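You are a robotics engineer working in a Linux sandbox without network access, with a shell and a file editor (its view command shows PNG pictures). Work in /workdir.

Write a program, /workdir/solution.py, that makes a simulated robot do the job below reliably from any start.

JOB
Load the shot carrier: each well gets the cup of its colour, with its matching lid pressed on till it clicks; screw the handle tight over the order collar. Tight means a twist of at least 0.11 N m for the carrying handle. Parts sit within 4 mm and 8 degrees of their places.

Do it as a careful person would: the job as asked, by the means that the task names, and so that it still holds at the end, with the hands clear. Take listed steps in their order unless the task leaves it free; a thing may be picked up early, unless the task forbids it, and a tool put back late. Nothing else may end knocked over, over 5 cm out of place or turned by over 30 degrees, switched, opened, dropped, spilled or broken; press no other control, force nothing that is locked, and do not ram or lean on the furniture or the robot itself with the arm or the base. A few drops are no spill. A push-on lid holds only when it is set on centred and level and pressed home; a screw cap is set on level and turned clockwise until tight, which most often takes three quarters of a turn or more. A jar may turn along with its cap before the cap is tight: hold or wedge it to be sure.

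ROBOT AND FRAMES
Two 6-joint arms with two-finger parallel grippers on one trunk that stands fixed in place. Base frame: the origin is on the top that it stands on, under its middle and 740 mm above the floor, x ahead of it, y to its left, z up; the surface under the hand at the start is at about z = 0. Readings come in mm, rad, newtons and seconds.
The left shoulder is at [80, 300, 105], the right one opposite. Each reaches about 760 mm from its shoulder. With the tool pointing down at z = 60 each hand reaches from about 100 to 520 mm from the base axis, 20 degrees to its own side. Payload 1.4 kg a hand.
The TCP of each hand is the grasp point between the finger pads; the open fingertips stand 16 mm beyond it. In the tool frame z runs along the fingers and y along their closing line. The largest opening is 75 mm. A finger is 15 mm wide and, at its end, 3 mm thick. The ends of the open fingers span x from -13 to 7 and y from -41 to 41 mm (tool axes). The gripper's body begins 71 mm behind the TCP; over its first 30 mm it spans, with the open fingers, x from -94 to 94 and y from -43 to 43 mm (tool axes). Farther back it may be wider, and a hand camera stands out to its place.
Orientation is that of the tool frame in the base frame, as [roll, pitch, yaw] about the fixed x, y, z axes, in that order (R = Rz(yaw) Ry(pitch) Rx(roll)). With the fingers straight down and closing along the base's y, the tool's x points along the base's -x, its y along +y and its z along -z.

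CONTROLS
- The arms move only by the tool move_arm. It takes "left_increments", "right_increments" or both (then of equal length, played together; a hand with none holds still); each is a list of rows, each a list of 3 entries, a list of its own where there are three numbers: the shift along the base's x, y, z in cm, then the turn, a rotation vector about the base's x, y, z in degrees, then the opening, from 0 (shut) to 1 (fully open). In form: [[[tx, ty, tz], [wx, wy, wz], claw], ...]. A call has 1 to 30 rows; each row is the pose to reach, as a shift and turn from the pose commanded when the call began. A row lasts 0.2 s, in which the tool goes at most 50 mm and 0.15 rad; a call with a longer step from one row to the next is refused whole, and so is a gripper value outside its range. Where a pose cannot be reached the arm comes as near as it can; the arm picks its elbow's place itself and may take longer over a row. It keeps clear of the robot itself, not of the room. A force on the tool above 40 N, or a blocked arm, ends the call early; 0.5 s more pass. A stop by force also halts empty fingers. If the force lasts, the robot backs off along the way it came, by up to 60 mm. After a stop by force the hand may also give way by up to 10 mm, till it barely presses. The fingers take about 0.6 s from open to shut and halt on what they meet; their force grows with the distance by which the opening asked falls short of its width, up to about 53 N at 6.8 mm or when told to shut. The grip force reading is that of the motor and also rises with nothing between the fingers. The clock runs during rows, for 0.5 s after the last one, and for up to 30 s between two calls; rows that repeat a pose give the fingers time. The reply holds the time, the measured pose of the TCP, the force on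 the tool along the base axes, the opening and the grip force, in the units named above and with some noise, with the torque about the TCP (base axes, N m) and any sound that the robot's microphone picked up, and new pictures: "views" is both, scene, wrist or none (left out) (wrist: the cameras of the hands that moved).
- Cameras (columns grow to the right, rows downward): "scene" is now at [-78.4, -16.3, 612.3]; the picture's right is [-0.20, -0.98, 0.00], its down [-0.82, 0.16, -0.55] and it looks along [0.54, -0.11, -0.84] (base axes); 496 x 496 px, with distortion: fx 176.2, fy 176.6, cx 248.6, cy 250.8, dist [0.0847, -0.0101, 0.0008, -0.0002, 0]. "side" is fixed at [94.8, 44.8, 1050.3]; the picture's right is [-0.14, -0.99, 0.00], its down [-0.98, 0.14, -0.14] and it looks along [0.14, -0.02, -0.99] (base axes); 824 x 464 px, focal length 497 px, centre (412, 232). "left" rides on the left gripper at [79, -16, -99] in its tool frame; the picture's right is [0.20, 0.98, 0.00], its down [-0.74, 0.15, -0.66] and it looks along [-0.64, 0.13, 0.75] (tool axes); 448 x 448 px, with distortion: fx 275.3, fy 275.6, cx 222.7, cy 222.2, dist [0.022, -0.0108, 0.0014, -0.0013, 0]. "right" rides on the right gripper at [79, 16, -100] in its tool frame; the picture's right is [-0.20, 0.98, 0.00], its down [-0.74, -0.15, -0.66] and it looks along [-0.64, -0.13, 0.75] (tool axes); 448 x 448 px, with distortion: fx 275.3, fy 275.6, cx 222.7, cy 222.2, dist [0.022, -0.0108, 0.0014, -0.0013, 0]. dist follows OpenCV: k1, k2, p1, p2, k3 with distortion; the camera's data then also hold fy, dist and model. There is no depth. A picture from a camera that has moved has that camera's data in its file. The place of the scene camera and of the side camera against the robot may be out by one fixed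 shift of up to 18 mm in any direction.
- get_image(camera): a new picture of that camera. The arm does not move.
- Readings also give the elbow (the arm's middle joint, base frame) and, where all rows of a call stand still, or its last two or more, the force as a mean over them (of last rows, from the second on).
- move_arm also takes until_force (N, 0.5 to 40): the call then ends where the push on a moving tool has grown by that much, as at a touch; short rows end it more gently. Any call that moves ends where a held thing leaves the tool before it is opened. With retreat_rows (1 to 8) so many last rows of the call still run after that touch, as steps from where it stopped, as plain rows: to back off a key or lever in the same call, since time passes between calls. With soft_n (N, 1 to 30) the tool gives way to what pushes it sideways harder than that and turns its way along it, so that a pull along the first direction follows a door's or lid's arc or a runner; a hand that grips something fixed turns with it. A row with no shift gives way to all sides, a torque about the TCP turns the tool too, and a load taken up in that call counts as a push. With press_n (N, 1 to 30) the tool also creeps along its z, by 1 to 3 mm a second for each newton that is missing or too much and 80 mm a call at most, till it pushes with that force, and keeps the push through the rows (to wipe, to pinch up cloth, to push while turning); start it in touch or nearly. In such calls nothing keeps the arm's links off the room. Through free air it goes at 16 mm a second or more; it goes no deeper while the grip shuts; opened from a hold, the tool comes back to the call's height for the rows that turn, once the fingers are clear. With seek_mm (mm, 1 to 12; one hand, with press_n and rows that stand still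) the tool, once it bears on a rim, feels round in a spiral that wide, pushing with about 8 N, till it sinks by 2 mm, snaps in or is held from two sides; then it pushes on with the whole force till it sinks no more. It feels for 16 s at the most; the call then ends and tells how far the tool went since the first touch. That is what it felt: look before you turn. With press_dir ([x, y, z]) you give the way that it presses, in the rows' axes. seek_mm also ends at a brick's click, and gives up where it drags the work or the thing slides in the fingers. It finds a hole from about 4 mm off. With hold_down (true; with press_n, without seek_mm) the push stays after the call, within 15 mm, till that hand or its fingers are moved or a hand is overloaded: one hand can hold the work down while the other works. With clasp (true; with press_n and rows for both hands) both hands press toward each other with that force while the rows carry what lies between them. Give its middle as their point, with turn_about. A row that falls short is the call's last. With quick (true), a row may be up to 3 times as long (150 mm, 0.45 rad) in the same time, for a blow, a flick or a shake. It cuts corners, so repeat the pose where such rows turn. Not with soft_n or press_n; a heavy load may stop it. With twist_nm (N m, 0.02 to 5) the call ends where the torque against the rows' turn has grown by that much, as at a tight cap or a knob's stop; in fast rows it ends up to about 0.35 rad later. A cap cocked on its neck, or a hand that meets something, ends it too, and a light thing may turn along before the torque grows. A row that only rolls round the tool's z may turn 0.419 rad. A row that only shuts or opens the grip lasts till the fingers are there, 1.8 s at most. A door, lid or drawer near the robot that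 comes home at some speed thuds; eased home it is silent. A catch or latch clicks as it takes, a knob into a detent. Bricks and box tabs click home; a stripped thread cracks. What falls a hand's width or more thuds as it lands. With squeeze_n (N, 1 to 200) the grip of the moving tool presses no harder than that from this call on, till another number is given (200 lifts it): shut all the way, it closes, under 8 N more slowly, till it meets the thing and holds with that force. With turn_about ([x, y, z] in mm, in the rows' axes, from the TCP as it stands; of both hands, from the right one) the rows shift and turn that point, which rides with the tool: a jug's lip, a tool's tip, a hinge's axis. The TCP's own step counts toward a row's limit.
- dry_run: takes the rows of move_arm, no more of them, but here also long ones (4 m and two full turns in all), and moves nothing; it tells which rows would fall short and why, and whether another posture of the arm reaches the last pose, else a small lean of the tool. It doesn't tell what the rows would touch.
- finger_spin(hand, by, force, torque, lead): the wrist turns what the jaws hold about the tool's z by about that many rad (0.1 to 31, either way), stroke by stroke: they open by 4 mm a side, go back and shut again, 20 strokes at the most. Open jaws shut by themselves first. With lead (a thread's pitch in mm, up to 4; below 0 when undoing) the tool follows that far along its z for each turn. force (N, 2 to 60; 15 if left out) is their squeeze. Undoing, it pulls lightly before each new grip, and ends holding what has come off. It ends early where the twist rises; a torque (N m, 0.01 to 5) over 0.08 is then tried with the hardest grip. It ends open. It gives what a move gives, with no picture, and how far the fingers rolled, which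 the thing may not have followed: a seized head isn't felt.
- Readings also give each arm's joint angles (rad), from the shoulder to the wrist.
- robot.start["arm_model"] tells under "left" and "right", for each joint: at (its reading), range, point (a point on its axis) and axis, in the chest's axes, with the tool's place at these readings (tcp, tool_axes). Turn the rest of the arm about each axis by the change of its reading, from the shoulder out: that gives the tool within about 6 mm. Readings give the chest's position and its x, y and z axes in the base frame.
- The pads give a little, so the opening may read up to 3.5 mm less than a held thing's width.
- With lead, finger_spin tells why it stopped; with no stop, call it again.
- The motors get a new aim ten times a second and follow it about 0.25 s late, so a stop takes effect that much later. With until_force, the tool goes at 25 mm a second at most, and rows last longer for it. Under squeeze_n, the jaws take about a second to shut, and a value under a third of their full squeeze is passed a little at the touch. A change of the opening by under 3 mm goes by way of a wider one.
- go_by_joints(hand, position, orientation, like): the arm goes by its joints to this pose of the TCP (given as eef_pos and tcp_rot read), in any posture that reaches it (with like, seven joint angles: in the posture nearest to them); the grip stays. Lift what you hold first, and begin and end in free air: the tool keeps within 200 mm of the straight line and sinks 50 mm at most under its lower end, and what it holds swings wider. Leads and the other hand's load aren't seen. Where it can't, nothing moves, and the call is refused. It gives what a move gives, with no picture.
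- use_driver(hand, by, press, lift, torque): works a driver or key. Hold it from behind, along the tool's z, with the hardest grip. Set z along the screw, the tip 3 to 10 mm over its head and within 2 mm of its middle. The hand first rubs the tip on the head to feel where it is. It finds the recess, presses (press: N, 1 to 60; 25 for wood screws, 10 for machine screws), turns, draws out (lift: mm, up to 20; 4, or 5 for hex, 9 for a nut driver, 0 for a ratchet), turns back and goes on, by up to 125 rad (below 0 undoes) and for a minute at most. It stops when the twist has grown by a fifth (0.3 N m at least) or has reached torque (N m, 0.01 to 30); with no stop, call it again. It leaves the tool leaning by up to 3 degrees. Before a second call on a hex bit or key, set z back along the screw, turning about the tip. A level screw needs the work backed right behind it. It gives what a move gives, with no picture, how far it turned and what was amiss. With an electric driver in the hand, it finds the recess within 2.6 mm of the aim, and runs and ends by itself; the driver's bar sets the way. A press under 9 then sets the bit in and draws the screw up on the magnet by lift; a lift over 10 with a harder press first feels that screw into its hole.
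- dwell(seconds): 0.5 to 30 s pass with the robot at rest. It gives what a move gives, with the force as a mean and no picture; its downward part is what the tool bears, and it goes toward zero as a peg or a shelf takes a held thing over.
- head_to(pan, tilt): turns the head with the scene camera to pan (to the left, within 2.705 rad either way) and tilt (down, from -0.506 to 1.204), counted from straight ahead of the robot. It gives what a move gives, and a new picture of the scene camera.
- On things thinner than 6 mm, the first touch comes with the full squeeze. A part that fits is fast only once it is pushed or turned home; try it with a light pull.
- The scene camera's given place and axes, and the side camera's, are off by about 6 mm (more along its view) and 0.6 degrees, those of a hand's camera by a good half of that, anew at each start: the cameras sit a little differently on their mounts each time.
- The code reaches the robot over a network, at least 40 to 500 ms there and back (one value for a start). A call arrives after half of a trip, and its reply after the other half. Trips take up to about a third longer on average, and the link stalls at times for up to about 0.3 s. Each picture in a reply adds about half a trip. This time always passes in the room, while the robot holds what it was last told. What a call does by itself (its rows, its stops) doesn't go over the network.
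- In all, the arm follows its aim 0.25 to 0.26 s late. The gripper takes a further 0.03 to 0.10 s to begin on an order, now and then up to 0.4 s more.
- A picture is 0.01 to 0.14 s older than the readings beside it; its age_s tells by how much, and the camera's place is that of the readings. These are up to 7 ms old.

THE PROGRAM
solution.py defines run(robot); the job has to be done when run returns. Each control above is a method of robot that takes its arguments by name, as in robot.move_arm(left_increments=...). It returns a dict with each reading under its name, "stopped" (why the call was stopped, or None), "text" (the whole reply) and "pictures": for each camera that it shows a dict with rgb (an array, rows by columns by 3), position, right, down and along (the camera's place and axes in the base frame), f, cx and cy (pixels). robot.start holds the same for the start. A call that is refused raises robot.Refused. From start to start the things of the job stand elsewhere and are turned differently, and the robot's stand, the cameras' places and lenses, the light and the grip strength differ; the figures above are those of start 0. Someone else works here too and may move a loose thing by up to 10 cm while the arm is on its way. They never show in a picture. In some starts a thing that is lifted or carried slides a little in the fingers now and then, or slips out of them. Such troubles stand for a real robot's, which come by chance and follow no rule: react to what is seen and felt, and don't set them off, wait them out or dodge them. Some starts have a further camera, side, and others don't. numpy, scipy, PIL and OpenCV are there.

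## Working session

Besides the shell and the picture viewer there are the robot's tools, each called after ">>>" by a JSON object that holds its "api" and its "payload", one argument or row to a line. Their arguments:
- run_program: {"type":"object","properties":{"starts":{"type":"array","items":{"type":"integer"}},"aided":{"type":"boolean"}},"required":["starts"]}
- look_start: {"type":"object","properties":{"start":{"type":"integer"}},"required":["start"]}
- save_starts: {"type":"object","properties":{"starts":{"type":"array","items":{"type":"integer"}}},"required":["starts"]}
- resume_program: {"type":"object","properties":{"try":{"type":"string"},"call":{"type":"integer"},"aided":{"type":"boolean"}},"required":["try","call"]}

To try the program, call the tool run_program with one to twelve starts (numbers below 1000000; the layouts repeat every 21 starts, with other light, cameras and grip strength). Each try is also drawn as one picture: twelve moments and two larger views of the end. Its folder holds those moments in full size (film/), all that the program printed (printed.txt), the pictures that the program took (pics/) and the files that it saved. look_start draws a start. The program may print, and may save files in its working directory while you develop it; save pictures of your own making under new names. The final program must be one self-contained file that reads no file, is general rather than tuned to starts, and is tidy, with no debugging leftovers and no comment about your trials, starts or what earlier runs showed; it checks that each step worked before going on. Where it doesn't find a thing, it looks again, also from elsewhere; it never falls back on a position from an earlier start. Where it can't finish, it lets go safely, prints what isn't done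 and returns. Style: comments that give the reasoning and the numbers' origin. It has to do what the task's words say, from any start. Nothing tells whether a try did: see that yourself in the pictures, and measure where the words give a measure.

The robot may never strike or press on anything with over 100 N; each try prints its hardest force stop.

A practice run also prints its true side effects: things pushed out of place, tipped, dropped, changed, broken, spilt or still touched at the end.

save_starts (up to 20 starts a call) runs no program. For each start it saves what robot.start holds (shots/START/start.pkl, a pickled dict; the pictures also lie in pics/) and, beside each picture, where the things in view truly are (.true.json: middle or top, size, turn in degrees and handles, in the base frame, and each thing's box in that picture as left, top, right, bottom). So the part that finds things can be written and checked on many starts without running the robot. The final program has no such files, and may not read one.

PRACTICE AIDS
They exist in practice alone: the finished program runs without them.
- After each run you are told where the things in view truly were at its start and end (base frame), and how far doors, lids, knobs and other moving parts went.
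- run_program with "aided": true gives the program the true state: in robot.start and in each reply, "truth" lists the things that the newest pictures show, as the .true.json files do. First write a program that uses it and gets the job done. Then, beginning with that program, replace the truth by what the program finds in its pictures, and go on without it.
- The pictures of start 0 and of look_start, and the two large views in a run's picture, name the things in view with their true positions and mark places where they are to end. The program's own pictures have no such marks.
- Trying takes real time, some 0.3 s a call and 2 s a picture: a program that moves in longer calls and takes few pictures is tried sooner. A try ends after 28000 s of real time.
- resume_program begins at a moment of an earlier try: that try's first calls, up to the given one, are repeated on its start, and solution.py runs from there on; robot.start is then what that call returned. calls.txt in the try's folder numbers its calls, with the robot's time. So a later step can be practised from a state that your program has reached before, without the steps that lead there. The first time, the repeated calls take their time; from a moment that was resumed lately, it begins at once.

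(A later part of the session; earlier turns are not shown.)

```bash
cd /workdir; cat src/a_head.py src/b_kin.py src/c_parts.py
```

```text
"""Load the shot carrier in the leaflet's order: collar, cups, lids, handle.

Lengths are mm, angles rad, forces N.  The working frame has the table top at z = 0.

The arms' readings are some degrees off and their joints stick, while the collar and the
handle leave about 1 mm of play on the stud.  So each arm first calibrates itself on the
carrier, every pick and every placing is aimed with the hand's own camera, and every fine
move ends in a small dying shake that frees the joints from their friction.
"""
import copy
import functools
import itertools
from collections import namedtuple

import cv2
import numpy as np
from scipy.spatial.distance import cdist
from scipy.spatial.transform import Rotation

DEG, TURN = np.pi / 180, 2 * np.pi
UP = np.array([0.0, 0.0, 1.0])


class Failed(Exception):
    """A step did not work; the message says what was seen or felt."""


# ---------------------------------------------------------------------------- geometry

def rot(vector):
    return Rotation.from_rotvec(vector).as_matrix()


def rotvec(matrix):
    return Rotation.from_matrix(matrix).as_rotvec()


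def rot_x(a):
    c, s = np.cos(a), np.sin(a)
    return np.array([[1, 0, 0], [0, c, -s], [0, s, c]])


def rot_y(a):
    c, s = np.cos(a), np.sin(a)
    return np.array([[c, 0, s], [0, 1, 0], [-s, 0, c]])


def rot_z(a):
    c, s = np.cos(a), np.sin(a)
    return np.array([[c, -s, 0], [s, c, 0], [0, 0, 1]])


def norm(v):
    return np.linalg.norm(v, axis=-1)


def unit(v):
    return v / (norm(v)[..., None] + 1e-12)


def wrap(angle):
    return (angle + np.pi) % (2 * np.pi) - np.pi


def heading(angle):
    return np.array([np.cos(angle), np.sin(angle), 0.0])


def turn_between(a, b):
    """The shortest rotation that takes the unit vector a to b."""
    return rot(unit(np.cross(a, b)) * np.arccos(np.clip(a @ b, -1, 1)))


def circle(radius, z, count, first=0.0, last=360.0):
    """Points on a level arc; its ends are given in degrees."""
    a = (first + (last - first) * (np.arange(count) + 0.5) / count) * DEG
    return np.c_[radius * np.cos(a), radius * np.sin(a), np.full(count, float(z))]


class Pose:
    """A rigid transform: position p and rotation R."""

    def __init__(self, p=(0, 0, 0), R=np.eye(3)):
        self.p, self.R = np.array(p, float), R

    def __mul__(self, other):
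        return Pose(self.p + self.R @ other.p, self.R @ other.R)

    def __call__(self, points):
        return np.asarray(points, float) @ self.R.T + self.p

    def inverse(self):
        return Pose(-self.R.T @ self.p, self.R.T)

    def shifted(self, shift):
        return Pose(self.p + shift, self.R)

    def raised(self, height):
        return self.shifted(height * UP)

    def toward(self, other, share):
        return Pose(self.p + share * (other.p - self.p), rot(share * rotvec(other.R @ self.R.T)) @ self.R)

    def lean(self):
        """Angle between its z axis and the vertical."""
        return np.arccos(np.clip(self.R[2, 2], -1, 1))


def tool_axes(yaw, tilt):
    """Jaws level, the camera looking toward yaw, the fingers pointing forward of straight down by tilt."""
    return rot_z(yaw) @ rot_y(np.pi - tilt)


def yaw_and_tilt(R):
    yaw = np.arctan2(-R[0, 1], R[1, 1])
    return yaw, np.arctan2(R[:, 2] @ heading(yaw), -R[2, 2])


# ---------------------------------------------------------------------------- kinematics

# Link lengths and joint ranges are those of robot.start["arm_model"], without its dummy joint.
SIDE = {"left": 1.0, "right": -1.0}
SHOULDER_OUT, UPPER_ARM, FOREARM, FOREARM_BEND, WRIST = 20.0, 264.0, 252.2, 0.2401, 74.0
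WRIST_TO_TCP = np.array([44.0, 0.0, 166.3])
JOINT_LOW = np.array([-2.583, -1.536, 0.035, -1.536, 0.035, -2.059])
JOINT_HIGH = np.array([3.019, 2.059, 3.054, 1.536, 3.107, 2.059])


def arm_base(hand):
    """Where the arm's first axis passes shoulder height."""
    return np.array([60.0, 300.0 * SIDE[hand], 105.0])


def chain(hand, q):
    """The tool's pose and the points shoulder, elbow, the forearm's corner, first and second wrist joint."""
    side = SIDE[hand]
    R = rot_z(-side * q[0])
    points = [arm_base(hand) + R[:, 0] * SHOULDER_OUT]
    for length, pitch in ((UPPER_ARM, q[1]), (FOREARM * np.sin(FOREARM_BEND), q[1] + q[2] - np.pi / 2),
                          (FOREARM * np.cos(FOREARM_BEND), q[1] + q[2]), (WRIST, q[1] + q[2] + q[3])):
        points.append(points[-1] + length * (np.sin(pitch) * R[:, 0] + np.cos(pitch) * UP))
    R = R @ rot_y(q[1] + q[2] + q[3]) @ rot_x(side * (np.pi / 2 - q[4])) @ rot_z(-side * q[5])
    return Pose(points[-1] + R @ WRIST_TO_TCP, R), np.array(points)


def forward(hand, q):
    return chain(hand, q)[0]


def inverse(hand, pose):
    """Elbow-up joint angles for a tool pose, whatever their ranges; None beyond the arm's length."""
    side = SIDE[hand]
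    wrist = pose(-WRIST_TO_TCP) - arm_base(hand)
    bearing = np.arctan2(wrist[1], wrist[0])
    M = rot_z(-bearing) @ pose.R
    pitch = np.arctan2(M[0, 2], M[2, 2]) % (2 * np.pi)
    out = np.hypot(wrist[0], wrist[1]) - SHOULDER_OUT - WRIST * np.sin(pitch)
    up = wrist[2] - WRIST * np.cos(pitch)
    cos_elbow = (out ** 2 + up ** 2 - UPPER_ARM ** 2 - FOREARM ** 2) / (2 * UPPER_ARM * FOREARM)
    if abs(cos_elbow) > 1:
        return None
    elbow = np.arccos(cos_elbow)
    shoulder = np.arctan2(out, up) - np.arctan2(FOREARM * np.sin(elbow), UPPER_ARM + FOREARM * cos_elbow)
    elbow += FOREARM_BEND
    return np.array([-side * bearing, shoulder, elbow, pitch - shoulder - elbow,
                     np.pi / 2 + side * np.arcsin(np.clip(M[1, 2], -1, 1)), -side * np.arctan2(M[1, 0], M[1, 1])])


def joint_margin(q):
    """Distance from the nearest joint limit; the last 10 mm of the arm's length count as 0.05 rad."""
    if q is None:
        return -1.0
    return min((q - JOINT_LOW).min(), (JOINT_HIGH - q).min(), 0.32 * (q[2] - FOREARM_BEND) * abs(q[2] - FOREARM_BEND))


# ---------------------------------------------------------------------------- the parts

# Every part is a stack of upright cylinders about its foot.  The sizes were measured by fitting
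# these outlines to pictures from many sides.  `stuff` names the look of the surface: edges of
# "shiny" stuff have no fixed colour, "plain" stuff only hides what lies behind it, and beside
# "murky" stuff no edge is trusted at all.
Solid = namedtuple("Solid", "stuff radius bottom top bore x y", defaults=(0.0, 0.0, 0.0))

COLOURS = ("red", "green", "yellow", "blue")
DECK, WELL_TOP, STUD_TOP, WELL_CIRCLE = 16.0, 32.0, 49.0, 50.0
CUP_HEIGHT, DRINK_LEVEL, LID_HEIGHT, COLLAR_HEIGHT, HANDLE_HEIGHT = 51.7, 42.8, 10.8, 19.6, 104.0
LID_SEAT = 44.0  # a closed lid's skirt ends this far above its cup's foot


def part_solids(kind, colour=None):
    if kind == "cup":
        return [Solid(colour, 22.6, DRINK_LEVEL - 0.05, DRINK_LEVEL), Solid("plain", 20.0, 0, DRINK_LEVEL - 0.05),
                Solid("plain", 23.2, DRINK_LEVEL - 0.05, 50.05, 22.6), Solid("shiny", 25.06, 50.05, CUP_HEIGHT, 23.4)]
    if kind == "lid":
        return [Solid(colour, 27.66, 0, LID_HEIGHT)]
    if kind == "collar":
        return [Solid("shiny", 13.85, 0, COLLAR_HEIGHT, 5.24), Solid("plain", 5.24, 0, COLLAR_HEIGHT - 0.05)]
    if kind == "handle":
        return [Solid("black", 15.8, 89.9, HANDLE_HEIGHT), Solid("shiny", 6.15, 18.3, 89.9), Solid("shiny", 10.5, 0, 18.3)]
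    return [Solid("white", 28.0, 0, 5.0), Solid("murky", 4.0, 5.0, 20.0)]


def carrier_solids(wells):
    """The empty carrier; wells maps each colour to its well's middle in the carrier's frame."""
    solids = [Solid("black", 78.9, 0, DECK - 2), Solid("black", 77.0, DECK - 2, DECK), Solid("murky", 4.5, DECK, STUD_TOP)]
    for colour, (x, y, _) in wells.items():
        solids += [Solid(colour, 26.25, DECK, WELL_TOP - 2, 21.75, x, y),
                   Solid(colour, 26.25, WELL_TOP - 2, WELL_TOP, 22.9, x, y)]
    return solids


def moved_solids(solids, shift):
    return [s._replace(x=s.x + shift[0], y=s.y + shift[1], bottom=s.bottom + shift[2], top=s.top + shift[2])
            for s in solids]
```

```bash
cd /workdir; cat src/d_vision.py src/e_arm.py
```

```text
# ---------------------------------------------------------------------------- pictures

TABLE_RGB = np.float32([180, 145, 115])  # every picture is balanced so that the table has this colour


def ramp(value, low, high):
    return np.clip((value - low) / (high - low), 0, 1)


def likeness(rgb, stuff):
    """How much balanced colours look like a stuff, from 0 to 1."""
    r, g, b = (rgb[..., k] + 8 for k in range(3))
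    warm, mellow = np.log(r / g), np.log(g / b)  # both about 0.22 on the table, 0.3 in its shadows
    if stuff == "red":
        return ramp(warm - 0.5 * np.abs(mellow), 0.25, 0.6)
    if stuff == "green":
        return ramp(-warm, 0.0, 0.4) * ramp(mellow, -0.05, 0.15)
    if stuff == "yellow":
        return ramp(mellow - warm, 0.12, 0.55) * ramp(warm, -0.2, -0.05)
    if stuff == "blue":
        return ramp(-mellow, 0.12, 0.45)
    if stuff == "white":
        return ramp(warm + mellow, 0.36, 0.18) * ramp(b, 100, 150)
    if stuff == "table":
        return ramp(np.hypot(warm - 0.24, mellow - 0.26), 0.22, 0.12) * ramp(g, 45, 70)
    if stuff == "paper":
        return ramp(b, 110, 170) * ramp(warm, 0.19, 0.12)
    # Black plastic turns grey under a lamp, but never as warm as the table's shadows.
    return ramp(np.maximum(r, g) + 130 * np.clip(np.abs(warm + mellow), 0, 0.4), 170, 110)


def sample(image, pixels):
    pixels = np.asarray(pixels, np.float32)
    return cv2.remap(image, pixels[..., 0], pixels[..., 1], cv2.INTER_LINEAR, borderMode=cv2.BORDER_REPLICATE)


def frame_mask(image):
    return np.pad(np.zeros(np.subtract(image.shape[:2], 6), np.float32), 3, constant_values=1)


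class View:
    """A colour-balanced picture, its camera, and a mask of what the robot hides in it."""

    def __init__(self, picture):
        rgb = np.asarray(picture["rgb"], np.float32)
        r, g, b = (rgb[::3, ::3, k] + 1 for k in range(3))
        table = (r / g > 1.08) & (r / g < 1.45) & (b / g > 0.68) & (b / g < 0.92) & (r / b > 1.24) & (g > 60)
        if table.sum() > 500:
            rgb = rgb * TABLE_RGB / np.percentile(rgb[::3, ::3][table], 65, axis=0).astype(np.float32)
        self.rgb = rgb
        axes = np.column_stack([picture["right"], picture["down"], picture["along"]])
        self.pose = Pose(picture["position"], Rotation.from_matrix(axes).as_matrix())
        self.focal = np.array([picture["f"], picture.get("fy", picture["f"])])
        self.middle = np.array([picture["cx"], picture["cy"]]) - 0.5
        self.lens = np.array(picture.get("dist", np.zeros(5)), float)
        self.hidden = frame_mask(rgb)
        self.maps = {}

    def unmasked(self):
        view = copy.copy(self)
        view.hidden = frame_mask(self.rgb)
        return view

    def like(self, stuff):
        if stuff not in self.maps:
            self.maps[stuff] = likeness(self.rgb, stuff).astype(np.float32)
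        return self.maps[stuff]

    def distort(self, x, y):
        k1, k2, p1, p2, k3 = self.lens
        r = x * x + y * y
        gain = 1 + r * (k1 + r * (k2 + r * k3))
        return x * gain + 2 * p1 * x * y + p2 * (r + 2 * x * x), y * gain + p1 * (r + 2 * y * y) + 2 * p2 * x * y

    def project(self, points):
        local = (np.asarray(points, float) - self.pose.p) @ self.pose.R
        # Clipped outside the picture, where the lens polynomial would fold back into it.
        flat = np.clip(local[..., :2] / np.maximum(local[..., 2:], 1e-3), -1.7, 1.7)
        return np.stack(self.distort(flat[..., 0], flat[..., 1]), -1) * self.focal + self.middle

    def rays(self, pixels):
        seen = (np.asarray(pixels, float) - self.middle) / self.focal
        flat = seen.copy()
        for _ in range(6):
            flat += seen - np.stack(self.distort(flat[..., 0], flat[..., 1]), -1)
        return unit(np.concatenate([flat, np.ones_like(flat[..., :1])], -1)) @ self.pose.R.T

    def on_level(self, pixels, z):
        rays = self.rays(pixels)
        return self.pose.p + rays * ((z - self.pose.p[2]) / np.minimum(rays[..., 2], -1e-3))[..., None]

    def hide(self, points):
        """Mask the convex body with these corners, and three pixels round it."""
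        ahead = (np.asarray(points) - self.pose.p) @ self.pose.R[:, 2] > 1
        if ahead.any():
            hull = cv2.convexHull(self.project(points)[ahead].round().astype(np.int32))
            cv2.fillConvexPoly(self.hidden, hull, 1.0)
            cv2.polylines(self.hidden, [hull], True, 1.0, 6)


# ---------------------------------------------------------------------------- outline fitting

Fit = namedtuple("Fit", "pose share count")  # share and count of the outline's points that lie on an edge


def first_hit(solids, eye, rays):
    """For each ray the stuff that it meets first ("" for none)."""
    nearest, stuff = np.full(len(rays), np.inf), np.full(len(rays), "", "U8")
    flat = np.maximum(rays[:, 0] ** 2 + rays[:, 1] ** 2, 1e-12)
    rise = np.where(np.abs(rays[:, 2]) < 1e-9, 1e-9, rays[:, 2])
    for s in solids:
        offset = eye[:2] - [s.x, s.y]
        closest = -(rays[:, :2] @ offset) / flat
        miss = offset @ offset / flat - closest ** 2
        outer, inner = (np.sqrt(np.maximum(r * r / flat - miss, 0)) for r in (s.radius, s.bore))
        ends = np.sort([(s.bottom - eye[2]) / rise, (s.top - eye[2]) / rise], axis=0)
        enter, leave = np.maximum(ends[0], closest - outer), np.minimum(ends[1], closest + outer)
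        enter = np.where(np.abs(enter - closest) < inner, closest + inner, enter)
        hit = (enter < leave) & (enter > 0) & (enter < nearest)
        nearest[hit], stuff[hit] = enter[hit], s.stuff
    return stuff


def outline(view, solids, pose):
    """The visible borders between stuffs: model points, their pixels, outward normals and stuffs."""
    eye = pose.inverse()(view.pose.p)
    points, tangents, stuffs = [], [], []
    for s in solids:
        if s.stuff in ("plain", "murky"):
            continue
        lines = [circle(r, z, int(20 + 1.6 * r)) for r in (s.radius, s.bore) if r
                 for z in ([s.top, s.bottom] if s.top - s.bottom > 0.1 else [s.top])]
        along = [unit(np.cross(UP, line)) for line in lines]
        dx, dy = eye[:2] - [s.x, s.y]
        if np.hypot(dx, dy) > s.radius:
            heights = np.arange(s.bottom + 2, s.top - 1, 2.5)[:, None]
            for side in (-1, 1):
                angle = np.arctan2(dy, dx) + side * np.arccos(s.radius / np.hypot(dx, dy))
                lines.append(s.radius * heading(angle) + heights * UP)
                along.append(np.ones_like(heights) * UP)
        points.append(np.vstack(lines) + [s.x, s.y, 0])
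        tangents += along
        stuffs += [s.stuff] * len(points[-1])
    points, stuffs = np.vstack(points), np.array(stuffs)
    pixels = view.project(pose(points))
    normals = unit((view.project(pose(points + 0.2 * np.vstack(tangents))) - pixels)[:, ::-1] * [-1, 1])
    far_a, a, b, far_b = (first_hit(solids, eye, view.rays(pixels + step * normals) @ pose.R)
                          for step in (-2.2, -0.4, 0.4, 2.2))
    keep = (a != b) & (a == far_a) & (b == far_b) & ((a == stuffs) | (b == stuffs)) & (a != "murky") & (b != "murky")
    keep &= sample(view.hidden, pixels[None])[0] < 0.01
    normals[b == stuffs] *= -1
    return points[keep], pixels[keep], normals[keep], stuffs[keep]


def find_edges(view, pixels, normals, stuffs, reach):
    """Search up to `reach` pixels along each normal for the place where its stuff ends."""
    def across(centres, steps):
        return sample(view.rgb, centres[:, None] + steps[:, None] * normals[:, None])

    steps = np.arange(-reach - 1.5, reach + 1.6, 0.5)
    colours = across(pixels, steps)
    inner = (colours[:, :-6] + colours[:, 1:-5]) / 2
    outer = (colours[:, 6:] + colours[:, 5:-1]) / 2
    contrast = np.log((inner + 15) / (outer + 15))
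    drop = np.minimum(norm(contrast) + 3 * norm(contrast - contrast.mean(-1, keepdims=True)), 2.5)
    for stuff in set(stuffs) - {"shiny"}:
        rows = stuffs == stuff
        fall = likeness(inner[rows], stuff) - likeness(outer[rows], stuff)
        if stuff in ("white", "black"):
            fall += contrast[rows][..., 2] if stuff == "white" else -contrast[rows][..., 0]
        drop[rows] *= ramp(fall, 0, 0.4)
    steps = steps[3:-3]
    best = (drop * (1 - 0.5 * (steps / reach) ** 2)).argmax(1)
    edges = pixels + steps[best, None] * normals
    # The edge lies where the colour is half way; in linear light, or bright things would look too large.
    for _ in range(2):
        light = across(edges, np.arange(-2.5, 2.6, 0.5)) ** 2
        light -= 0.6 * light.mean(-1, keepdims=True)
        inner, outer = light[:, :2].mean(1, keepdims=True), light[:, -2:].mean(1, keepdims=True)
        inside = ((light[:, 2:-2] - outer) * (inner - outer)).sum(-1) / (((inner - outer) ** 2).sum(-1) + 1)
        edges += np.clip((inside.sum(1) - 3.5) / 2, -0.7, 0.7)[:, None] * normals
    return edges, drop[np.arange(len(best)), best] > 0.2


def fit_outline(view, solids, guess, shift_sd, turn_sd, reaches=(7, 4, 2.5, 2), pivot=(0, 0, 0), start=None):
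    """Move a model from `start` until its outline lies on the picture's edges.

    shift_sd and turn_sd tell how far it may be from `guess`, along and about the frame's axes.
    """
    prior = 1 / np.r_[np.ones(3) * shift_sd, np.ones(3) * turn_sd].clip(1e-6) ** 2
    centre = guess(pivot)

    def posed(x):
        turn = rot(x[3:])
        return Pose(centre + x[:3] + turn @ (guess.p - centre), turn @ guess.R)

    x = np.zeros(6) if start is None else np.r_[start(pivot) - centre, rotvec(start.R @ guess.R.T)]
    for reach in reaches:
        points, pixels, normals, stuffs = outline(view, solids, posed(x))
        if len(points) < 10:
            return Fit(guess, 0.0, 0)
        edges, found = find_edges(view, pixels, normals, stuffs, reach)

        def misses(x):
            return ((view.project(posed(x)(points)) - edges) * normals).sum(1)

        slopes = np.array([(misses(x + 1e-4 * e) - misses(x)) / 1e-4 for e in np.eye(6)]).T
        for scale in (0.6, 0.35, 0.22, 0.22):
            weights = found / (1 + (misses(x) / (scale * reach)) ** 2)
            # Neighbouring edges err together: they count as 30 independent ones, good to 0.3 pixels.
            weighted = slopes.T * weights * min(1, 30 / len(points)) / 0.3 ** 2
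            x -= np.linalg.solve(weighted @ slopes + np.diag(prior), weighted @ misses(x) + prior * x)
    matched = found & (np.abs(misses(x)) < 1)
    return Fit(posed(x), matched.mean(), int(matched.sum()))


def best_fit(fits):
    return max(fits, key=lambda fit: fit.share)


# ---------------------------------------------------------------------------- an arm

WIDE = 75.0  # the largest opening
# Corners of a finger as (x, distance from its pad, z) in the tool frame, read off the hand pictures.
FINGER = np.array([[8, 0, 15], [8, 3.5, 15], [-6, 0, 16], [10, 0, -74], [10, 24, -66], [-85, 0, -66]])
FINGER_APEX = np.array([6.0, 1.6, 14.0])
# A shake of about twice the joints' dead band (4 to 7 mrad), mixed so that little of it reaches the tool.
SHAKE = 0.014 * np.array([0.5, 0.6, -1, 1.5, 1, 1])
# How far an arm may be from its readings: six joint offsets, the lean and the shift of its base, its
# reach, and the turn of the camera on its mount.
ERROR_SD = np.r_[[3 * DEG] * 6, [1 * DEG] * 2, 20, 20, 5, 5, [0.35 * DEG] * 3]


class Arm:
    """Moves one arm in the working frame, correcting for what it has learned of its own errors."""

    def __init__(self, robot, hand):
        self.robot, self.hand = robot, hand
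        self.error = np.zeros(len(ERROR_SD))
        self.clicks = 0
        self.take(robot.start)
        self.command = self.reading
        self.opening = WIDE
        self.parked = self.joints
        self.mount = self.reading.inverse() * View(robot.start["pictures"][hand]).pose
        self.held = None  # the thing between the fingers
        self.grasp = self.grip = None  # its pose in the tool frame: when it was taken, and as last seen

    def take(self, reply):
        self.reply = reply
        self.reading = Pose(reply[self.hand + "_eef_pos"],
                            Rotation.from_euler("xyz", reply[self.hand + "_tcp_rot"]).as_matrix())
        self.width = reply[self.hand + "_grip_width"]
        self.clicks += any(sound in str(reply.get("heard")) for sound in ("snap", "click"))
        self.joints = inverse(self.hand, self.reading)  # finer than the joint readings
        if self.joints is None:
            self.joints = np.delete(reply[self.hand + "_joint angles"], 2)

    # What the readings mean

    def pose_at(self, joints, error=None):
        """Where the tool truly is when the joints read so."""
        error = self.error if error is None else error
        pose = forward(self.hand, joints + error[:6])
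        foot = arm_base(self.hand) * [1, 1, 0]
        reach = error[11] * heading(-SIDE[self.hand] * joints[0])
        return Pose(foot + error[8:11], rot_y(error[7]) @ rot_x(error[6])) * pose.shifted(reach - foot)

    def joints_for(self, pose):
        """The joint readings that put the tool at a pose; None beyond the arm's length."""
        foot = arm_base(self.hand) * [1, 1, 0]
        base = Pose(foot + self.error[8:11], rot_y(self.error[7]) @ rot_x(self.error[6]))
        local = base.inverse() * pose
        reach = self.error[11] * unit(local(-WRIST_TO_TCP) * [1, 1, 0])
        joints = inverse(self.hand, local.shifted(foot - reach))
        return None if joints is None else joints - self.error[:6]

    @property
    def pose(self):
        return self.pose_at(self.joints)

    @property
    def base(self):
        return arm_base(self.hand) + self.error[8:11]

    # Moving

    def send(self, path, **options):
        """One move_arm call through a list of joint readings."""
        goals = [forward(self.hand, joints) for joints in path]
        rows = [[((g.p - self.command.p) / 10).tolist(), (rotvec(g.R @ self.command.R.T) / DEG).tolist(),
                 float(self.opening / WIDE)] for g in goals]
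        self.take(self.robot.move_arm(**{self.hand + "_increments": rows}, **options))
        trouble = self.reply["stopped"] or next((why for key, why in self.reply.items() if "out of reach" in key), None)
        self.command = self.reading if trouble else goals[-1]
        if trouble:
            raise Failed(f"the {self.hand} arm did not get there: {trouble}")

    def follow(self, path):
        """Go through any number of joint readings, with rows put in where a step is too long for one."""
        rows = [self.aimed_joints()]
        for joints in path:
            step = forward(self.hand, rows[-1]).inverse() * forward(self.hand, joints)
            rows += list(np.linspace(rows[-1], joints, int(max(norm(step.p) / 40, norm(rotvec(step.R)) / 0.12)) + 2)[1:])
        for part in np.array_split(rows[1:], (len(rows) + 28) // 30):
            self.send(part)

    def reach(self, pose):
        joints = self.joints_for(pose)
        if joint_margin(joints) < 0:
            raise Failed(f"the {self.hand} arm does not reach {pose.p.round()}")
        return joints

    def aimed_joints(self):
        joints = inverse(self.hand, self.command)
        return self.joints if joints is None else joints

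    def aim(self):
        """The pose that the motors are now heading for."""
        return self.pose_at(self.aimed_joints())

    def glide(self, goal, step=12.0, shake=0.0, calm=0, **options):
        """Go straight to goal, `step` mm a row, shaking on the way and then less and less for `calm` rows."""
        start = self.aim()
        count = int(max(norm(goal.p - start.p) / step, norm(rotvec(goal.R @ start.R.T)) / 0.06)) + 1
        count = min(count, 30 - calm)
        path = [self.reach(start.toward(goal, (k + 1) / count)) for k in range(count)]
        sizes = [shake] * count + list(np.linspace(shake or 1, 0, calm))
        path += path[-1:] * calm
        self.send([q + SHAKE * size * (-1) ** k for k, (q, size) in enumerate(zip(path, sizes))], **options)

    def settle(self, goal):
        """Come to rest at goal, in free air, to about half a millimetre."""
        self.glide(goal, calm=12)
        log("   settle", self.hand, (self.reading.p - self.command.p).round(1), (1000 * (self.joints - self.aimed_joints())).round())  # DEV
        # Free of friction, what is left between command and reading is sag, and a little chance.
        self.command = self.command.toward(self.reading, 0.6 if norm(self.reading.p - self.command.p) < 2 else 1)

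    def stay(self, rows=1, **options):
        row = [[0, 0, 0], [0, 0, 0], float(self.opening / WIDE)]
        self.take(self.robot.move_arm(**{self.hand + "_increments": [row] * rows}, **options))
        return self.reply

    def set_opening(self, opening, **options):
        self.opening = min(opening, WIDE)
        self.stay(3, **options)

    def is_holding(self):
        """The pads give up to 3.5 mm, and a cup is 3 mm narrower below its rim."""
        return self.held is not None and -8 < self.width - 2 * self.held.radius < 3

    # Seeing

    def look(self, rows=1):
        """A picture by the hand's camera, placed in the working frame, with the gripper masked."""
        view = View(self.stay(rows, views="wrist")["pictures"][self.hand])
        view.joints = self.joints
        view.pose = self.mount
        for side in (-1, 1):
            view.hide((FINGER + [0, self.width / 2, 0]) * [1, side, 1])
        view.hide([[x, y, z] for x in (-90, 0) for y in (-110, 0, 110) for z in (-64, -90)])
        view.pose = self.pose * self.mount
        return view

    def locate_camera(self, views):
        """Find the camera's place on the gripper from where the open fingertips show in its pictures."""
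        # The dark fingers stay while the background changes, so a high percentile shows them alone.
        red = np.percentile([view.rgb[..., 0] for view in views], 70, axis=0).astype(np.float32)
        view = copy.copy(views[0])
        view.pose = self.mount
        tips = np.array([(FINGER_APEX + [0, WIDE / 2, 0]) * [1, side, 1] for side in (-1, 1)])
        seen = []
        for left, top in view.project(tips).astype(int) - 22:
            patch = cv2.resize(red[top:top + 56, left:left + 44], None, fx=4, fy=4, interpolation=cv2.INTER_CUBIC)
            dark = patch < (np.percentile(patch[-40:], 10) + np.median(patch[:120])) / 2
            labels = cv2.connectedComponents(dark.astype(np.uint8))[1]
            rows, columns = np.nonzero(labels == np.bincount(np.r_[0, labels[-1][dark[-1]]]).argmax())
            apex = rows < rows.min() + 10
            seen.append([left + (columns[apex].mean() - 1.5) / 4, top + (rows[apex].mean() - 1.5) / 4])
        across = [np.eye(3) - np.outer(ray, ray) for ray in view.rays(seen)]
        place = np.linalg.solve(sum(across), across[0] @ tips[0] + across[1] @ tips[1])
        if norm(place - self.mount.p) < 10:  # the mounts vary by about 2 mm along each axis
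            self.mount = Pose(place, self.mount.R)

    def calibrate(self, sightings):
        """Fit the arm's errors to (joint readings, a landmark's pose, its pose as seen from the camera)."""
        def misses(x):
            error = x * ERROR_SD
            mount = Pose(R=rot(error[12:] - self.error[12:])) * self.mount
            rows = []
            for joints, landmark, seen in sightings:
                placed = self.pose_at(joints, error) * mount * seen
                rows.append(np.r_[(placed.p - landmark.p) / 0.6, rotvec(placed.R @ landmark.R.T) / (0.25 * DEG)])
            return np.array(rows)

        x = self.error / ERROR_SD
        for tolerance in (np.inf, 6, 3, 3):
            now = misses(x)
            weights = np.repeat(1 / (1 + (norm(now) / tolerance) ** 2 / 6), 6)
            slopes = np.array([(misses(x + 1e-3 * e) - now).ravel() / 1e-3 for e in np.eye(len(x))])
            x = x - np.linalg.solve(slopes * weights @ slopes.T + np.eye(len(x)), slopes * weights @ now.ravel() + x)
        left_over = norm(misses(x))
        self.mount = Pose(R=rot((x * ERROR_SD - self.error)[12:])) * self.mount
        self.error = x * ERROR_SD
        return left_over
```

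```bash
cd /workdir; cat src/f_room.py src/g_find.py
```

```text
# ---------------------------------------------------------------------------- keeping clear

# Radius and height of the upright cylinder that holds each kind of thing.
BULK = {"cup": (25.0, CUP_HEIGHT), "lid": (28.0, LID_HEIGHT), "collar": (13.5, COLLAR_HEIGHT),
        "handle": (16.0, HANDLE_HEIGHT), "stand": (27.0, 20.0)}
LEAFLET_HALF, LEAFLET_LENGTH, LEAFLET_SLOPE, LEAFLET_TO_WALL = 210.0, 297.0, 63 * DEG, 210.0
# The head's mast with its clamp, and the arms' feet with their plates: x, y, radius, top.
FIXTURES = [(0, 0, 25, 560), (0, 0, 58, 45)] + [(60, side * y, 45, top) for side in (-1, 1)
                                                for y, top in ((230, 12), (300, 60), (370, 12))]


class Thing:
    def __init__(self, kind, colour, place):
        self.kind, self.colour, self.place = kind, colour, np.array(place, float)
        self.name = f"{colour} {kind}" if colour else kind
        self.solids = part_solids(kind, colour)
        self.radius, self.height = BULK[kind]
        self.seat = None  # its foot in the carrier's frame, once it is loaded
        self.turned = 0.0  # how far it has been screwed on
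        self.fastened = False  # pressed on till it clicked, or screwed tight


@functools.lru_cache(None)
def hand_balls(hand, opening):
    """Balls (x, y, z, radius) in the tool frame that cover fingers, gripper body and camera."""
    balls = [(x, side * max(20, opening / 2 + 8), -88, 22) for x in (-75, -45, -15) for side in (-1, 0, 1)]
    balls += [(-44, 0, -125, 42), (35, -10 * SIDE[hand], -115, 22), (81, -16 * SIDE[hand], -104, 25)]
    for z, back, thickness in ((13, -8, 4), (5, -14, 5), (-5, -21, 7), (-17, -30, 10), (-30, -40, 14),
                               (-45, -51, 18), (-60, -70, 26)):
        r = thickness / 2
        balls += [(x, side * (opening / 2 + r), z, r) for side in (-1, 1) for x in np.linspace(back + r, 8 - r, 4)]
    return np.array(balls)


def arm_balls(arm, joints, opening, load=None):
    """The same for the whole arm in the working frame; load is a thing and its pose in the tool frame."""
    pose = arm.pose_at(joints)
    ideal, (shoulder, elbow, corner, wrist, hub) = chain(arm.hand, joints + arm.error[:6])
    links = np.vstack([hub, np.linspace(wrist, corner, 6), np.linspace(elbow, shoulder, 6)]) + pose.p - ideal.p
    balls = hand_balls(arm.hand, round(opening))
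    balls = [np.c_[pose(balls[:, :3]), balls[:, 3]], np.c_[links, [40, 42, 40, 40, 40, 45, 52, 52, 45, 42, 42, 42, 55]]]
    if load:
        thing, grip = load
        rims = np.vstack([circle(r, z, 8) for r in (0.4 * thing.radius, thing.radius) for z in (0, thing.height / 2)])
        balls.insert(0, np.c_[(pose * grip)(rims), np.zeros(len(rims))])
    return np.vstack(balls)


class Room:
    """What stands on the table, and the ways of an arm between it."""

    def __init__(self, arms):
        self.arms = arms
        self.things = {}
        self.carrier = None  # its pose
        self.wells = {}
        self.leaflet = None  # pose of the middle of its lower edge, x toward the wall
        self.random = np.random.default_rng(0)

    def fixtures(self):
        return FIXTURES + np.r_[np.mean([arm.error[8:10] for arm in self.arms.values()], axis=0), 0, 0]

    def other(self, arm):
        return next(a for a in self.arms.values() if a is not arm)

    def belongs(self, thing):
        return thing.kind != "stand" and thing.colour in (None, *self.wells)

    def loose_things(self):
        return [t for t in self.things.values() if t.seat is None and all(t is not a.held for a in self.arms.values())]

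    def loaded_solids(self, but=None):
        """The carrier with what sits on it; a closed cup only hides what is behind it."""
        loaded = [t for t in self.things.values() if t.seat is not None and t is not but]
        closed = [t.colour for t in loaded if t.kind == "lid"]
        return carrier_solids(self.wells) + [s._replace(stuff="plain") if t.kind == "cup" and t.colour in closed else s
                                             for t in loaded for s in moved_solids(t.solids, t.seat)]

    def obstacles(self, arm, spare=(), tall=False, later=False):
        """A function that gives the least distance of some balls from everything but the things in spare.

        With tall, the whole table counts as being as high as the handle, wherever that may have been put.
        With later, the other arm counts as parked.
        """
        posts = list(self.fixtures())
        posts += [(*t.place[:2], t.radius, t.place[2] + t.height) for t in self.things.values()
                  if t not in spare and not any(t is a.held for a in self.arms.values())]
        if self.carrier:
            posts += [(*self.carrier([s.x, s.y, 0])[:2], s.radius, s.top) for s in carrier_solids(self.wells)]
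        posts = np.array(posts, float)
        other = self.other(arm)
        others = arm_balls(other, other.parked if later else other.joints, WIDE)

        def gap(balls):
            centres, radii = balls[:-2, :3], balls[:-2, 3]  # the last two are the shoulder, which stays put
            beside = norm(centres[:, None, :2] - posts[:, :2]) - posts[:, 2]
            above = centres[:, 2:] - posts[:, 3]
            gaps = np.where((beside > 0) & (above > 0), np.hypot(beside, above), np.maximum(beside, above)).min(1)
            gaps = np.minimum(gaps, (cdist(centres, others[:, :3]) - others[:, 3]).min(1))
            gaps[:-11] = np.minimum(gaps[:-11], norm(centres[:-11, :2] - balls[-1, :2]) - 45 + 99 * (centres[:-11, 2] > 200))
            # Fingers and their load are meant to come close to the table; the rest of the arm is not.
            gaps = np.minimum(gaps, centres[:, 2] + (-HANDLE_HEIGHT if tall else 100 * (radii < 20)))
            if self.leaflet:
                x, y, z = self.leaflet.inverse()(centres).T
                sheet = np.max([z * np.cos(LEAFLET_SLOPE) - x * np.sin(LEAFLET_SLOPE), np.abs(y) - LEAFLET_HALF,
                                z - LEAFLET_LENGTH * np.sin(LEAFLET_SLOPE)], axis=0)
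                gaps = np.minimum(gaps, np.minimum(sheet, LEAFLET_TO_WALL - x) - 10)
            return (gaps - radii).min()

        return gap

    def route(self, arm, goal, effort=4):
        """Joint readings along a free way to goal; with more effort, narrower ways will do."""
        load = (arm.held, arm.grip) if arm.held else None
        may_lean = not (arm.held and arm.held.kind == "cup")
        foot = arm_base(arm.hand) * [1, 1, 0]

        # Ways are straight in (bearing, radius, height, yaw from the bearing, tilt).
        def polar(pose):
            (x, y, z), (yaw, tilt) = pose.p - foot, yaw_and_tilt(pose.R)
            return np.array([np.arctan2(y, x), np.hypot(x, y), z, wrap(yaw - np.arctan2(y, x)), tilt])

        def joints_at(point):
            bearing, radius, height, yaw, tilt = point
            return arm.joints_for(Pose(foot + radius * heading(bearing) + height * UP, tool_axes(bearing + yaw, tilt)))

        ends = np.array([polar(arm.aim()), polar(goal)])
        scale = np.array([max(*ends[:, 1], 300), 1, 1, 300, 300])

        def spread(corners, step, ease=False):
            lengths = np.r_[0, np.cumsum(norm(np.diff(corners, axis=0) * scale))]
            shares = np.linspace(0, 1, int(lengths[-1] / step) + 4)
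            if ease:
                shares = (1 - np.cos(np.pi * shares)) / 2
            return np.array([np.interp(shares * lengths[-1], lengths, c) for c in np.transpose(corners)]).T

        def leaned(point):
            while may_lean and joint_margin(joints_at(point)) < 0.06 and point[4] < 65 * DEG:
                point = point + [0, 0, 0, 0, 4 * DEG]
            return point

        def detours(count):
            for height in (0, 100, 125, 150, 175, 200):
                for farthest in (900, 500, 440, 380, 300):
                    yield [leaned(np.array([p[0], min(p[1], farthest), max(height, p[2]), p[3], p[4]])) for p in ends]
            for _ in range(count):
                vias = ends + self.random.normal(size=(2, 5)) * [0.15, 70, 0, 0.4, 0]
                vias[:, 2] = np.maximum(ends[:, 2], self.random.uniform(80, 220, 2))
                lifts = ends + self.random.uniform(0, 50, (2, 1)) * [0, 0, 1, 0, 0]
                yield [leaned(point) for point in (lifts[0], *vias, lifts[1])]

        def is_free(corners, gap, margin, at_ends):
            points = spread(corners, 18)[1:-1]
            for point in points[self.random.permutation(len(points))]:
                joints = joints_at(point)
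                # The ends may lie close to things, so the gap need only grow on the way from them.
                needed = min(margin, *(at_ends - 2 + margin / 50 * norm((ends - point)[:, :2] * scale[:2])))
                if joint_margin(joints) < 0.005 or gap(arm_balls(arm, joints, arm.width, load)) < needed:
                    return False
            return True

        for tall, margin, count in ((True, 22, 0), (False, 35, 40), (False, 20, 200), (False, 8, 400))[:effort]:
            tests = [(gap, margin, np.array([gap(arm_balls(arm, q, arm.width, load)) for q in (arm.joints, arm.reach(goal))]))
                     for gap in [self.obstacles(arm, tall=t) for t in {tall, False}]]
            for vias in detours(count):
                corners = [ends[0], *vias, ends[1]]
                if all(is_free(corners, *test) for test in tests):
                    path = [joints_at(point) for point in spread(corners, 16 if load else 22, ease=True)[1:]]
                    if all(joints is not None for joints in path):
                        return path
        raise Failed(f"no free way for the {arm.hand} arm to {goal.p.round()}")

    def travel(self, arm, goal):
        arm.follow(self.route(arm, goal))


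# ---------------------------------------------------------------------------- finding things

def grid(*axes):
    return np.stack(np.meshgrid(*axes, indexing="ij"), -1).reshape(-1, len(axes)).astype(float)


def disc(radius, z):
    return np.vstack([circle(0.35 * radius, z, 4), circle(0.7 * radius, z, 8), circle(radius, z, 14)])


def agreement(views, probes, places):
    """How well a thing at each place (x, y, yaw) explains the pictures.

    A probe is (points of the thing, a stuff, a weight): the weight counts as far as they show that stuff.
    """
    scores = []
    for some in np.array_split(places, len(places) // 4000 + 1):
        score = np.zeros(len(some))
        for points, stuff, weight in probes:
            flat = (some[:, :1] + 1j * some[:, 1:2]) + np.exp(1j * some[:, 2:]) * (points[:, 0] + 1j * points[:, 1])
            spots = np.stack([flat.real, flat.imag, np.broadcast_to(points[:, 2], flat.shape)], -1)
            shown, seen = 0, 0
            for view in views:
                pixels = view.project(spots)
                visible = 1 - sample(view.hidden, pixels)
                shown = shown + (sample(view.like(stuff), pixels) * visible).mean(1)
                seen = seen + visible.mean(1)
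            # The last term discounts what only one of many views shows.
            score += weight * shown / (np.maximum(seen, 0.35) + 0.1 * min(len(views), 4))
        scores.append(score)
    return np.concatenate(scores)


def best_place(views, probes, places, steps):
    """The best of these places, refined from the steps between them down to an eighth; and its score."""
    for _ in range(4):
        leaders = places[np.argsort(-agreement(views, probes, places))[:6]]
        steps = np.array(steps) / 2
        places = (leaders[:, None] + grid(*[[-s, 0, s] if s else [0] for s in steps])).reshape(-1, 3)
    scores = agreement(views, probes, places)
    return places[scores.argmax()], scores.max()


def find_leaflet(views):
    """The leaning sheet: paper along its edges, bare table before it, no paper beside or above it."""
    def sheet(ups, sides):
        up, side = grid(ups, sides).T
        return np.c_[up * np.cos(LEAFLET_SLOPE), side, up * np.sin(LEAFLET_SLOPE)]

    across, upward = np.linspace(-195, 195, 14), np.linspace(15, 270, 7)
    places = grid(np.arange(150, 800, 20), np.arange(-500, 501, 20), np.arange(-110, 111, 5) * DEG)
    for band, steps in ((18, (20, 20, 5 * DEG)), (6, (16, 16, 3 * DEG))):
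        inside, outside = LEAFLET_HALF - band, LEAFLET_HALF + band
        probes = [(sheet([band], across), "paper", 1), (sheet([band], across), "table", -0.5),
                  (grid([-1.5 * band], across, [0]), "table", 1), (sheet([100, 200], across), "table", -1),
                  (sheet(upward, [-inside, inside]), "paper", 1), (sheet(upward, [-outside, outside]), "paper", -1)]
        place, score = best_place(views, probes, places, steps)
        places = place[None]
    return Pose([*place[:2], 0], rot_z(place[2])), score


def well_probes(middle, colour, top=None):
    """An empty well is a ring of its colour; a filled one shows a disc of it, at the height `top`."""
    if top:
        return [(disc(21, top) + middle * [1, 1, 0], colour, 1 / 3)]
    return [(circle(24, WELL_TOP - 7, 12) + middle * [1, 1, 0], colour, 1 / 3),
            (circle(6, WELL_TOP - 7, 4) + middle * [1, 1, 0], colour, -1 / 3)]


def find_carrier(view, wells=None, near=None, tops=()):
    """The black disc with three coloured rings: its pose, its wells and a score of about 1."""
    middle, span = ([400, 0, 0], 450) if near is None else (near * [1, 1, 0], 130)
    places = middle + grid(np.arange(-span, span, 8), np.arange(-span, span, 8), [0])
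    plate = [(disc(72, DECK), "table", -1), (disc(72, DECK), "black", 1), (circle(98, DECK / 2, 16), "black", -1)]
    plate += [(disc(66, WELL_TOP), colour, 1) for colour in COLOURS]
    places = places[np.argsort(-agreement([view], plate, places))[:40]]
    places = (places[:, None] + grid([-2, 2], [-2, 2], np.arange(0, 360, 6) * DEG)).reshape(-1, 3)
    if wells is None:
        middles = [WELL_CIRCLE * heading(angle * DEG) + DECK * UP for angle in (0, 120, 240)]
        rings = [{colour: agreement([view], well_probes(m, colour), places) for colour in COLOURS} for m in middles]
        order = max(itertools.permutations(COLOURS, 3), key=lambda o: sum(r[c] for r, c in zip(rings, o)).max())
        wells = dict(zip(order, middles))
    probes = [probe for colour, m in wells.items() for probe in well_probes(m, colour, dict(tops).get(colour))]
    place, score = best_place([view], probes, places, (4, 4, 6 * DEG))
    return Pose([*place[:2], 0], rot_z(place[2])), wells, score


def part_probes(thing):
    """The top of a part shows its stuff, and what lies round it does not."""
    stuff, z, inner, outer = {"cup": (thing.colour, DRINK_LEVEL, 19, 28), "lid": (thing.colour, LID_HEIGHT - 4, 25, 34),
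                              "collar": ("white", COLLAR_HEIGHT - 2, 11, 21), "stand": ("white", 4, 24, 32),
                              "handle": ("black", HANDLE_HEIGHT - 8, 14, 27)}[thing.kind]
    return [(disc(inner, z), stuff, 1), (circle(outer, z, 16), stuff, -0.8), (circle(outer + 8, z, 12), "table", 0.2)]


def find_part(views, thing, allowed):
    """The best place for a part among those that show its stuff and pass the test `allowed`; and its score."""
    probes = part_probes(thing)
    top, stuff, _ = probes[0]
    spots = np.vstack([view.on_level(2 * np.argwhere((view.like(stuff) - view.hidden)[::2, ::2] > 0.6)[:, ::-1], top[0, 2])
                       for view in views] + [thing.place])
    places = np.unique((spots * [1, 1, 0] / 7).round(), axis=0) * 7
    places = places[allowed(places)]
    return best_place(views, probes, places, (7, 7, 0)) if len(places) else (thing.place, 0.0)


def hide_solids(view, solids, pose):
    for s in solids:
        view.hide(pose(np.vstack([circle(s.radius + 1, z, 16) for z in (s.bottom, s.top)]) + [s.x, s.y, 0]))


def hide_arm(view, arm):
    for *centre, radius in arm_balls(arm, arm.joints, arm.width):
        if (centre - view.pose.p) @ view.pose.R[:, 2] > 2 * radius:
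            view.hide(centre + circle(0.85 * radius + 4, 0, 10) @ view.pose.R.T)
```

```bash
cd /workdir; cat src/h_survey.py
```

```text
# ---------------------------------------------------------------------------- looking round

SEEN, SURE = 0.5, 0.78  # scores of a part's probes; a clear sight of it gives about 1


class Survey(Room):
    """Fills the room with what the cameras show, and keeps it up to date."""

    def __init__(self, robot):
        super().__init__({hand: Arm(robot, hand) for hand in SIDE})
        self.robot = robot

    def bearing(self, arm, place):
        x, y, _ = place - arm.base
        return np.arctan2(y, x)

    def go_to_first(self, arm, poses, margin=25):
        """Travel to the first of these poses that is ahead of the mast, within reach and well above everything."""
        gap = self.obstacles(arm, tall=True)
        for pose in poses:
            joints = arm.joints_for(pose)
            if pose.p[0] > 40 and joint_margin(joints) > 0.06 and gap(arm_balls(arm, joints, WIDE)) > margin:
                try:
                    arm.follow(self.route(arm, pose, effort=3))
                except Failed:
                    continue
                return pose
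        return None

    def rise(self, arm):
        """Straight up until the fingers are above everything, leaning the hand as far as that takes; then open."""
        height = max([HANDLE_HEIGHT] + [t.place[2] + t.height for t in self.things.values()]) + 50
        for lean in range(0, 50, 5) if arm.pose.p[2] < height - 5 else ():
            pose = Pose([*arm.pose.p[:2], height], arm.pose.R @ rot_y(-lean * DEG))
            if min(joint_margin(arm.joints_for(arm.aim().toward(pose, share))) - 0.1 * share for share in (0.2, 0.5, 1)) > 0:
                arm.glide(pose)
                break
        if arm.width < WIDE - 2:
            arm.set_opening(WIDE)

    def park(self, arm):
        """Fold the arm up, as far to its own side as the wall lets it."""
        foot = arm_base(arm.hand) * [1, 1, 0]
        poses = [Pose(foot + radius * heading(bearing) + 170 * UP, tool_axes(bearing, 15 * DEG))
                 for bearing in SIDE[arm.hand] * DEG * np.array([30, 15, 0, -15, -30, -45]) for radius in (200, 160)]
        if min(norm(pose.p - arm.pose.p) for pose in poses) > 12:
            self.go_to_first(arm, poses)
        arm.parked = arm.joints

    def hide_robot(self, view, arms):
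        for arm in arms:
            hide_arm(view, arm)
        for x, y, radius, top in self.fixtures()[1:]:  # the mast leans away from the table and hides none of it
            hide_solids(view, [Solid("plain", radius + 4, 0, top)], Pose([x, y, 0]))
        return view

    def scene_view(self):
        return self.hide_robot(View(self.robot.get_image(camera="scene")["pictures"]["scene"]), self.arms.values())

    def hand_view(self, arm):
        return self.hide_robot(arm.look(), [self.other(arm)])

    def view_poses(self, arm, place, turn, tilt, height=150):
        """Poses from which the camera has a place in the clear half of its picture, the nearest to the wish first."""
        for less, more, higher in sorted(itertools.product((0, 0.3, 0.6, 1), range(0, 41, 8), (0, 40, 90)),
                                         key=lambda c: 40 * c[0] + c[1] + c[2] / 3):
            lean = (tilt + more) * DEG
            if lean < 52 * DEG:
                axes = tool_axes(self.bearing(arm, place) + (1 - less) * turn * DEG, lean)
                eye = axes @ arm.mount.p + height * UP + higher * UP
                ray = axes @ rot_y(-21 * DEG) @ UP
                yield Pose(place * [1, 1, 0] - (eye - ray * (eye[2] - DECK) / ray[2]) * [1, 1, 0] + (height + higher) * UP, axes)

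    def look_at(self, arm, place, turn=0, tilt=0, height=150):
        """A view of a place, or None if the arm cannot get one."""
        return self.go_to_first(arm, self.view_poses(arm, place, turn, tilt, height)) and self.hand_view(arm)

    def calibrate(self, arm):
        """Look at the carrier in postures that differ in every joint, and fit the arm's errors to that."""
        views, seen = [], []
        solids = carrier_solids(self.wells)
        for turn, tilt in ((0, 12), (45, 0), (50, 28), (0, 34), (-50, 28), (-45, 0), (0, -8)):
            view = self.look_at(arm, self.carrier.p, turn, tilt)
            if view is None:
                continue
            views.append(view)
            rough = find_carrier(view, self.wells, self.carrier.p)[0]
            fit = fit_outline(view, solids, rough, 30, 5 * DEG, (9, 6, 4, 3, 2, 2))
            log("calibration view", arm.hand, turn, tilt, fit.share, fit.count, (fit.pose.p - self.carrier.p).round(1))  # DEV
            if fit.share > 0.6 and fit.count > 150 and (not seen or norm(fit.pose.p - self.carrier.p) < 25):
                seen.append((view.joints, self.carrier, view.pose.inverse() * fit.pose))
                arm.calibrate(seen)
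        if len(seen) < 3:
            return []
        arm.locate_camera(views)
        left_over = arm.calibrate(seen)
        log("calibrated", arm.hand, left_over.round(1), (arm.error / ERROR_SD).round(2))  # DEV
        for view in views:
            view.pose = arm.pose_at(view.joints) * arm.mount
        return views

    def sweep(self, arm):
        """Pictures of the table all round an arm."""
        foot = arm_base(arm.hand) * [1, 1, 0]
        views = []
        for bearing in SIDE[arm.hand] * DEG * np.array([-65, -35, -5, 25]):
            pose = self.go_to_first(arm, [Pose(foot + radius * heading(bearing) + 180 * UP, tool_axes(bearing, tilt * DEG))
                                          for radius, tilt in ((215, 10), (215, 17), (160, 20))])
            if pose:
                views.append(self.hand_view(arm))
        return views

    def is_open_table(self, places, thing):
        """Which of these places a thing could stand at."""
        x, y, _ = self.leaflet.inverse()(places).T
        free = (x < LEAFLET_TO_WALL) & ((x < 0) | (np.abs(y) > LEAFLET_HALF))
        reach = np.min([norm((places - a.base)[:, :2]) for a in self.arms.values()], axis=0)
        free &= (reach > 90) & (reach < 880)
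        free &= (places[:, 0] > -20) & (norm(places - self.carrier.p) > 70 + thing.radius)
        for *middle, radius, _ in self.fixtures():
            free &= norm(places[:, :2] - middle) > radius + 10
        for t in self.things.values():
            if t is not thing:
                free &= norm((places - t.place)[:, :2]) > 0.7 * (t.radius + thing.radius)
        return free

    def hide_known(self, views, but=None):
        """Mask the carrier and the known things, so that they are not taken for the one that is sought."""
        for view in views:
            hide_solids(view, self.loaded_solids(but), self.carrier)
            for thing in self.loose_things():
                if thing is not but:
                    hide_solids(view, thing.solids, Pose(thing.place))
        return views

    def identify(self, views, wanted):
        """Enter the wanted things that the views show, the surest first; return the scores of all."""
        def search(thing):
            return find_part(views, thing, lambda places: self.is_open_table(places, thing))

        self.hide_known(views)
        found, scores = {t: search(t) for t in wanted}, {}
        while found:
            thing = max(found, key=lambda t: found[t][1])
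            thing.place, scores[thing] = found.pop(thing)
            log("found", thing.name, thing.place.round(), round(scores[thing], 2), true_miss(self, thing.name, thing.place))  # DEV
            if scores[thing] > SEEN:
                self.things[thing.name] = thing
                self.hide_known(views)
                found.update({t: search(t) for t in found if t.colour == thing.colour})
        return scores

    def close_views(self, place):
        """Views of a place and 10 cm round it from three sides, by the nearer arm if it can."""
        views = []
        for arm in sorted(self.arms.values(), key=lambda a: norm(a.base - place)):
            if len(views) < 2:
                self.park(self.other(arm))
                views += filter(None, [self.look_at(arm, place, turn, 0, 180) for turn in (45, 0, -45)])
        return views

    def wide_views(self):
        views = []
        for arm in self.arms.values():
            self.park(self.other(arm))
            views += self.sweep(arm)
            self.park(arm)
        return views + [self.scene_view()]

    def seek(self, thing):
        """Look for a thing round its last place, then all over the table; only a close look counts."""
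        def allowed(places):
            return self.is_open_table(places, thing) & np.all([norm(places - p) > 30 for p in refuted], axis=0)

        wide, refuted = [], []
        for _ in range(4):
            close = self.hide_known(self.close_views(thing.place), thing)
            place, score = find_part(close, thing, lambda p: self.is_open_table(p, thing) & (norm(p - thing.place) < 140))
            log("seek", thing.name, len(wide), len(close), place.round(), score, true_miss(self, thing.name, place))  # DEV
            keep("seek", views=close, job=self, name=thing.name)  # DEV
            if score > SEEN:
                thing.place, self.things[thing.name] = place, thing
                return
            refuted.append(thing.place)
            wide = (wide or self.hide_known(self.wide_views(), thing)) + close
            place, score = find_part(wide, thing, allowed)
            log("seek wide", place.round(), score, true_miss(self, thing.name, place))  # DEV
            if score < SEEN / 2:
                break
            thing.place = place
        thing.place = refuted[0]
        raise Failed(f"the {thing.name} is nowhere to be seen")

    def strays(self, view, target):
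        """The loose things that a view shows near the target, away from where they were."""
        def is_stray(thing):
            def allowed(places):
                moved = norm(places - thing.place)
                return (moved > 25) & (moved < 120) & (norm(places - target.place) < 130) & self.is_open_table(places, thing)
            place, score = find_part([view], thing, allowed)
            return score > 0.7 and fit_outline(view, thing.solids, Pose(place), (8, 8, 2), 0).count > 50

        self.hide_known([view])
        return [t for t in self.loose_things() if t is not target and is_stray(t)]

    def look_round(self):
        for arm in self.arms.values():
            self.rise(arm)
        scene = self.scene_view()
        self.leaflet, _ = find_leaflet([scene])
        self.carrier, self.wells, _ = find_carrier(scene)
        for arm in self.arms.values():
            self.park(arm)
        self.carrier, self.wells, _ = find_carrier(self.scene_view())
        views = []
        for arm in self.arms.values():
            for _ in range(3):
                own = self.calibrate(arm)
                own = own and own + self.sweep(arm)
                self.park(arm)
                scene = self.scene_view()
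                carrier = find_carrier(scene, self.wells)[0]
                if own and norm(carrier.p - self.carrier.p) < 12:
                    break
                log("carrier moved", carrier.p, self.carrier.p, len(own))  # DEV
                self.carrier = carrier  # the landmark was moved meanwhile
            else:
                raise Failed(f"the {arm.hand} camera does not see the carrier well")
            views += own
        views.append(scene)
        wanted = [Thing(kind, colour, np.zeros(3)) for kind in ("cup", "lid") for colour in COLOURS]
        wanted += [Thing(kind, None, np.zeros(3)) for kind in ("collar", "handle", "stand")]
        keep("survey", views=views, job=self)  # DEV
        for thing, score in self.identify(views, wanted).items():
            if score < SURE and self.belongs(thing):
                self.seek(thing)
```

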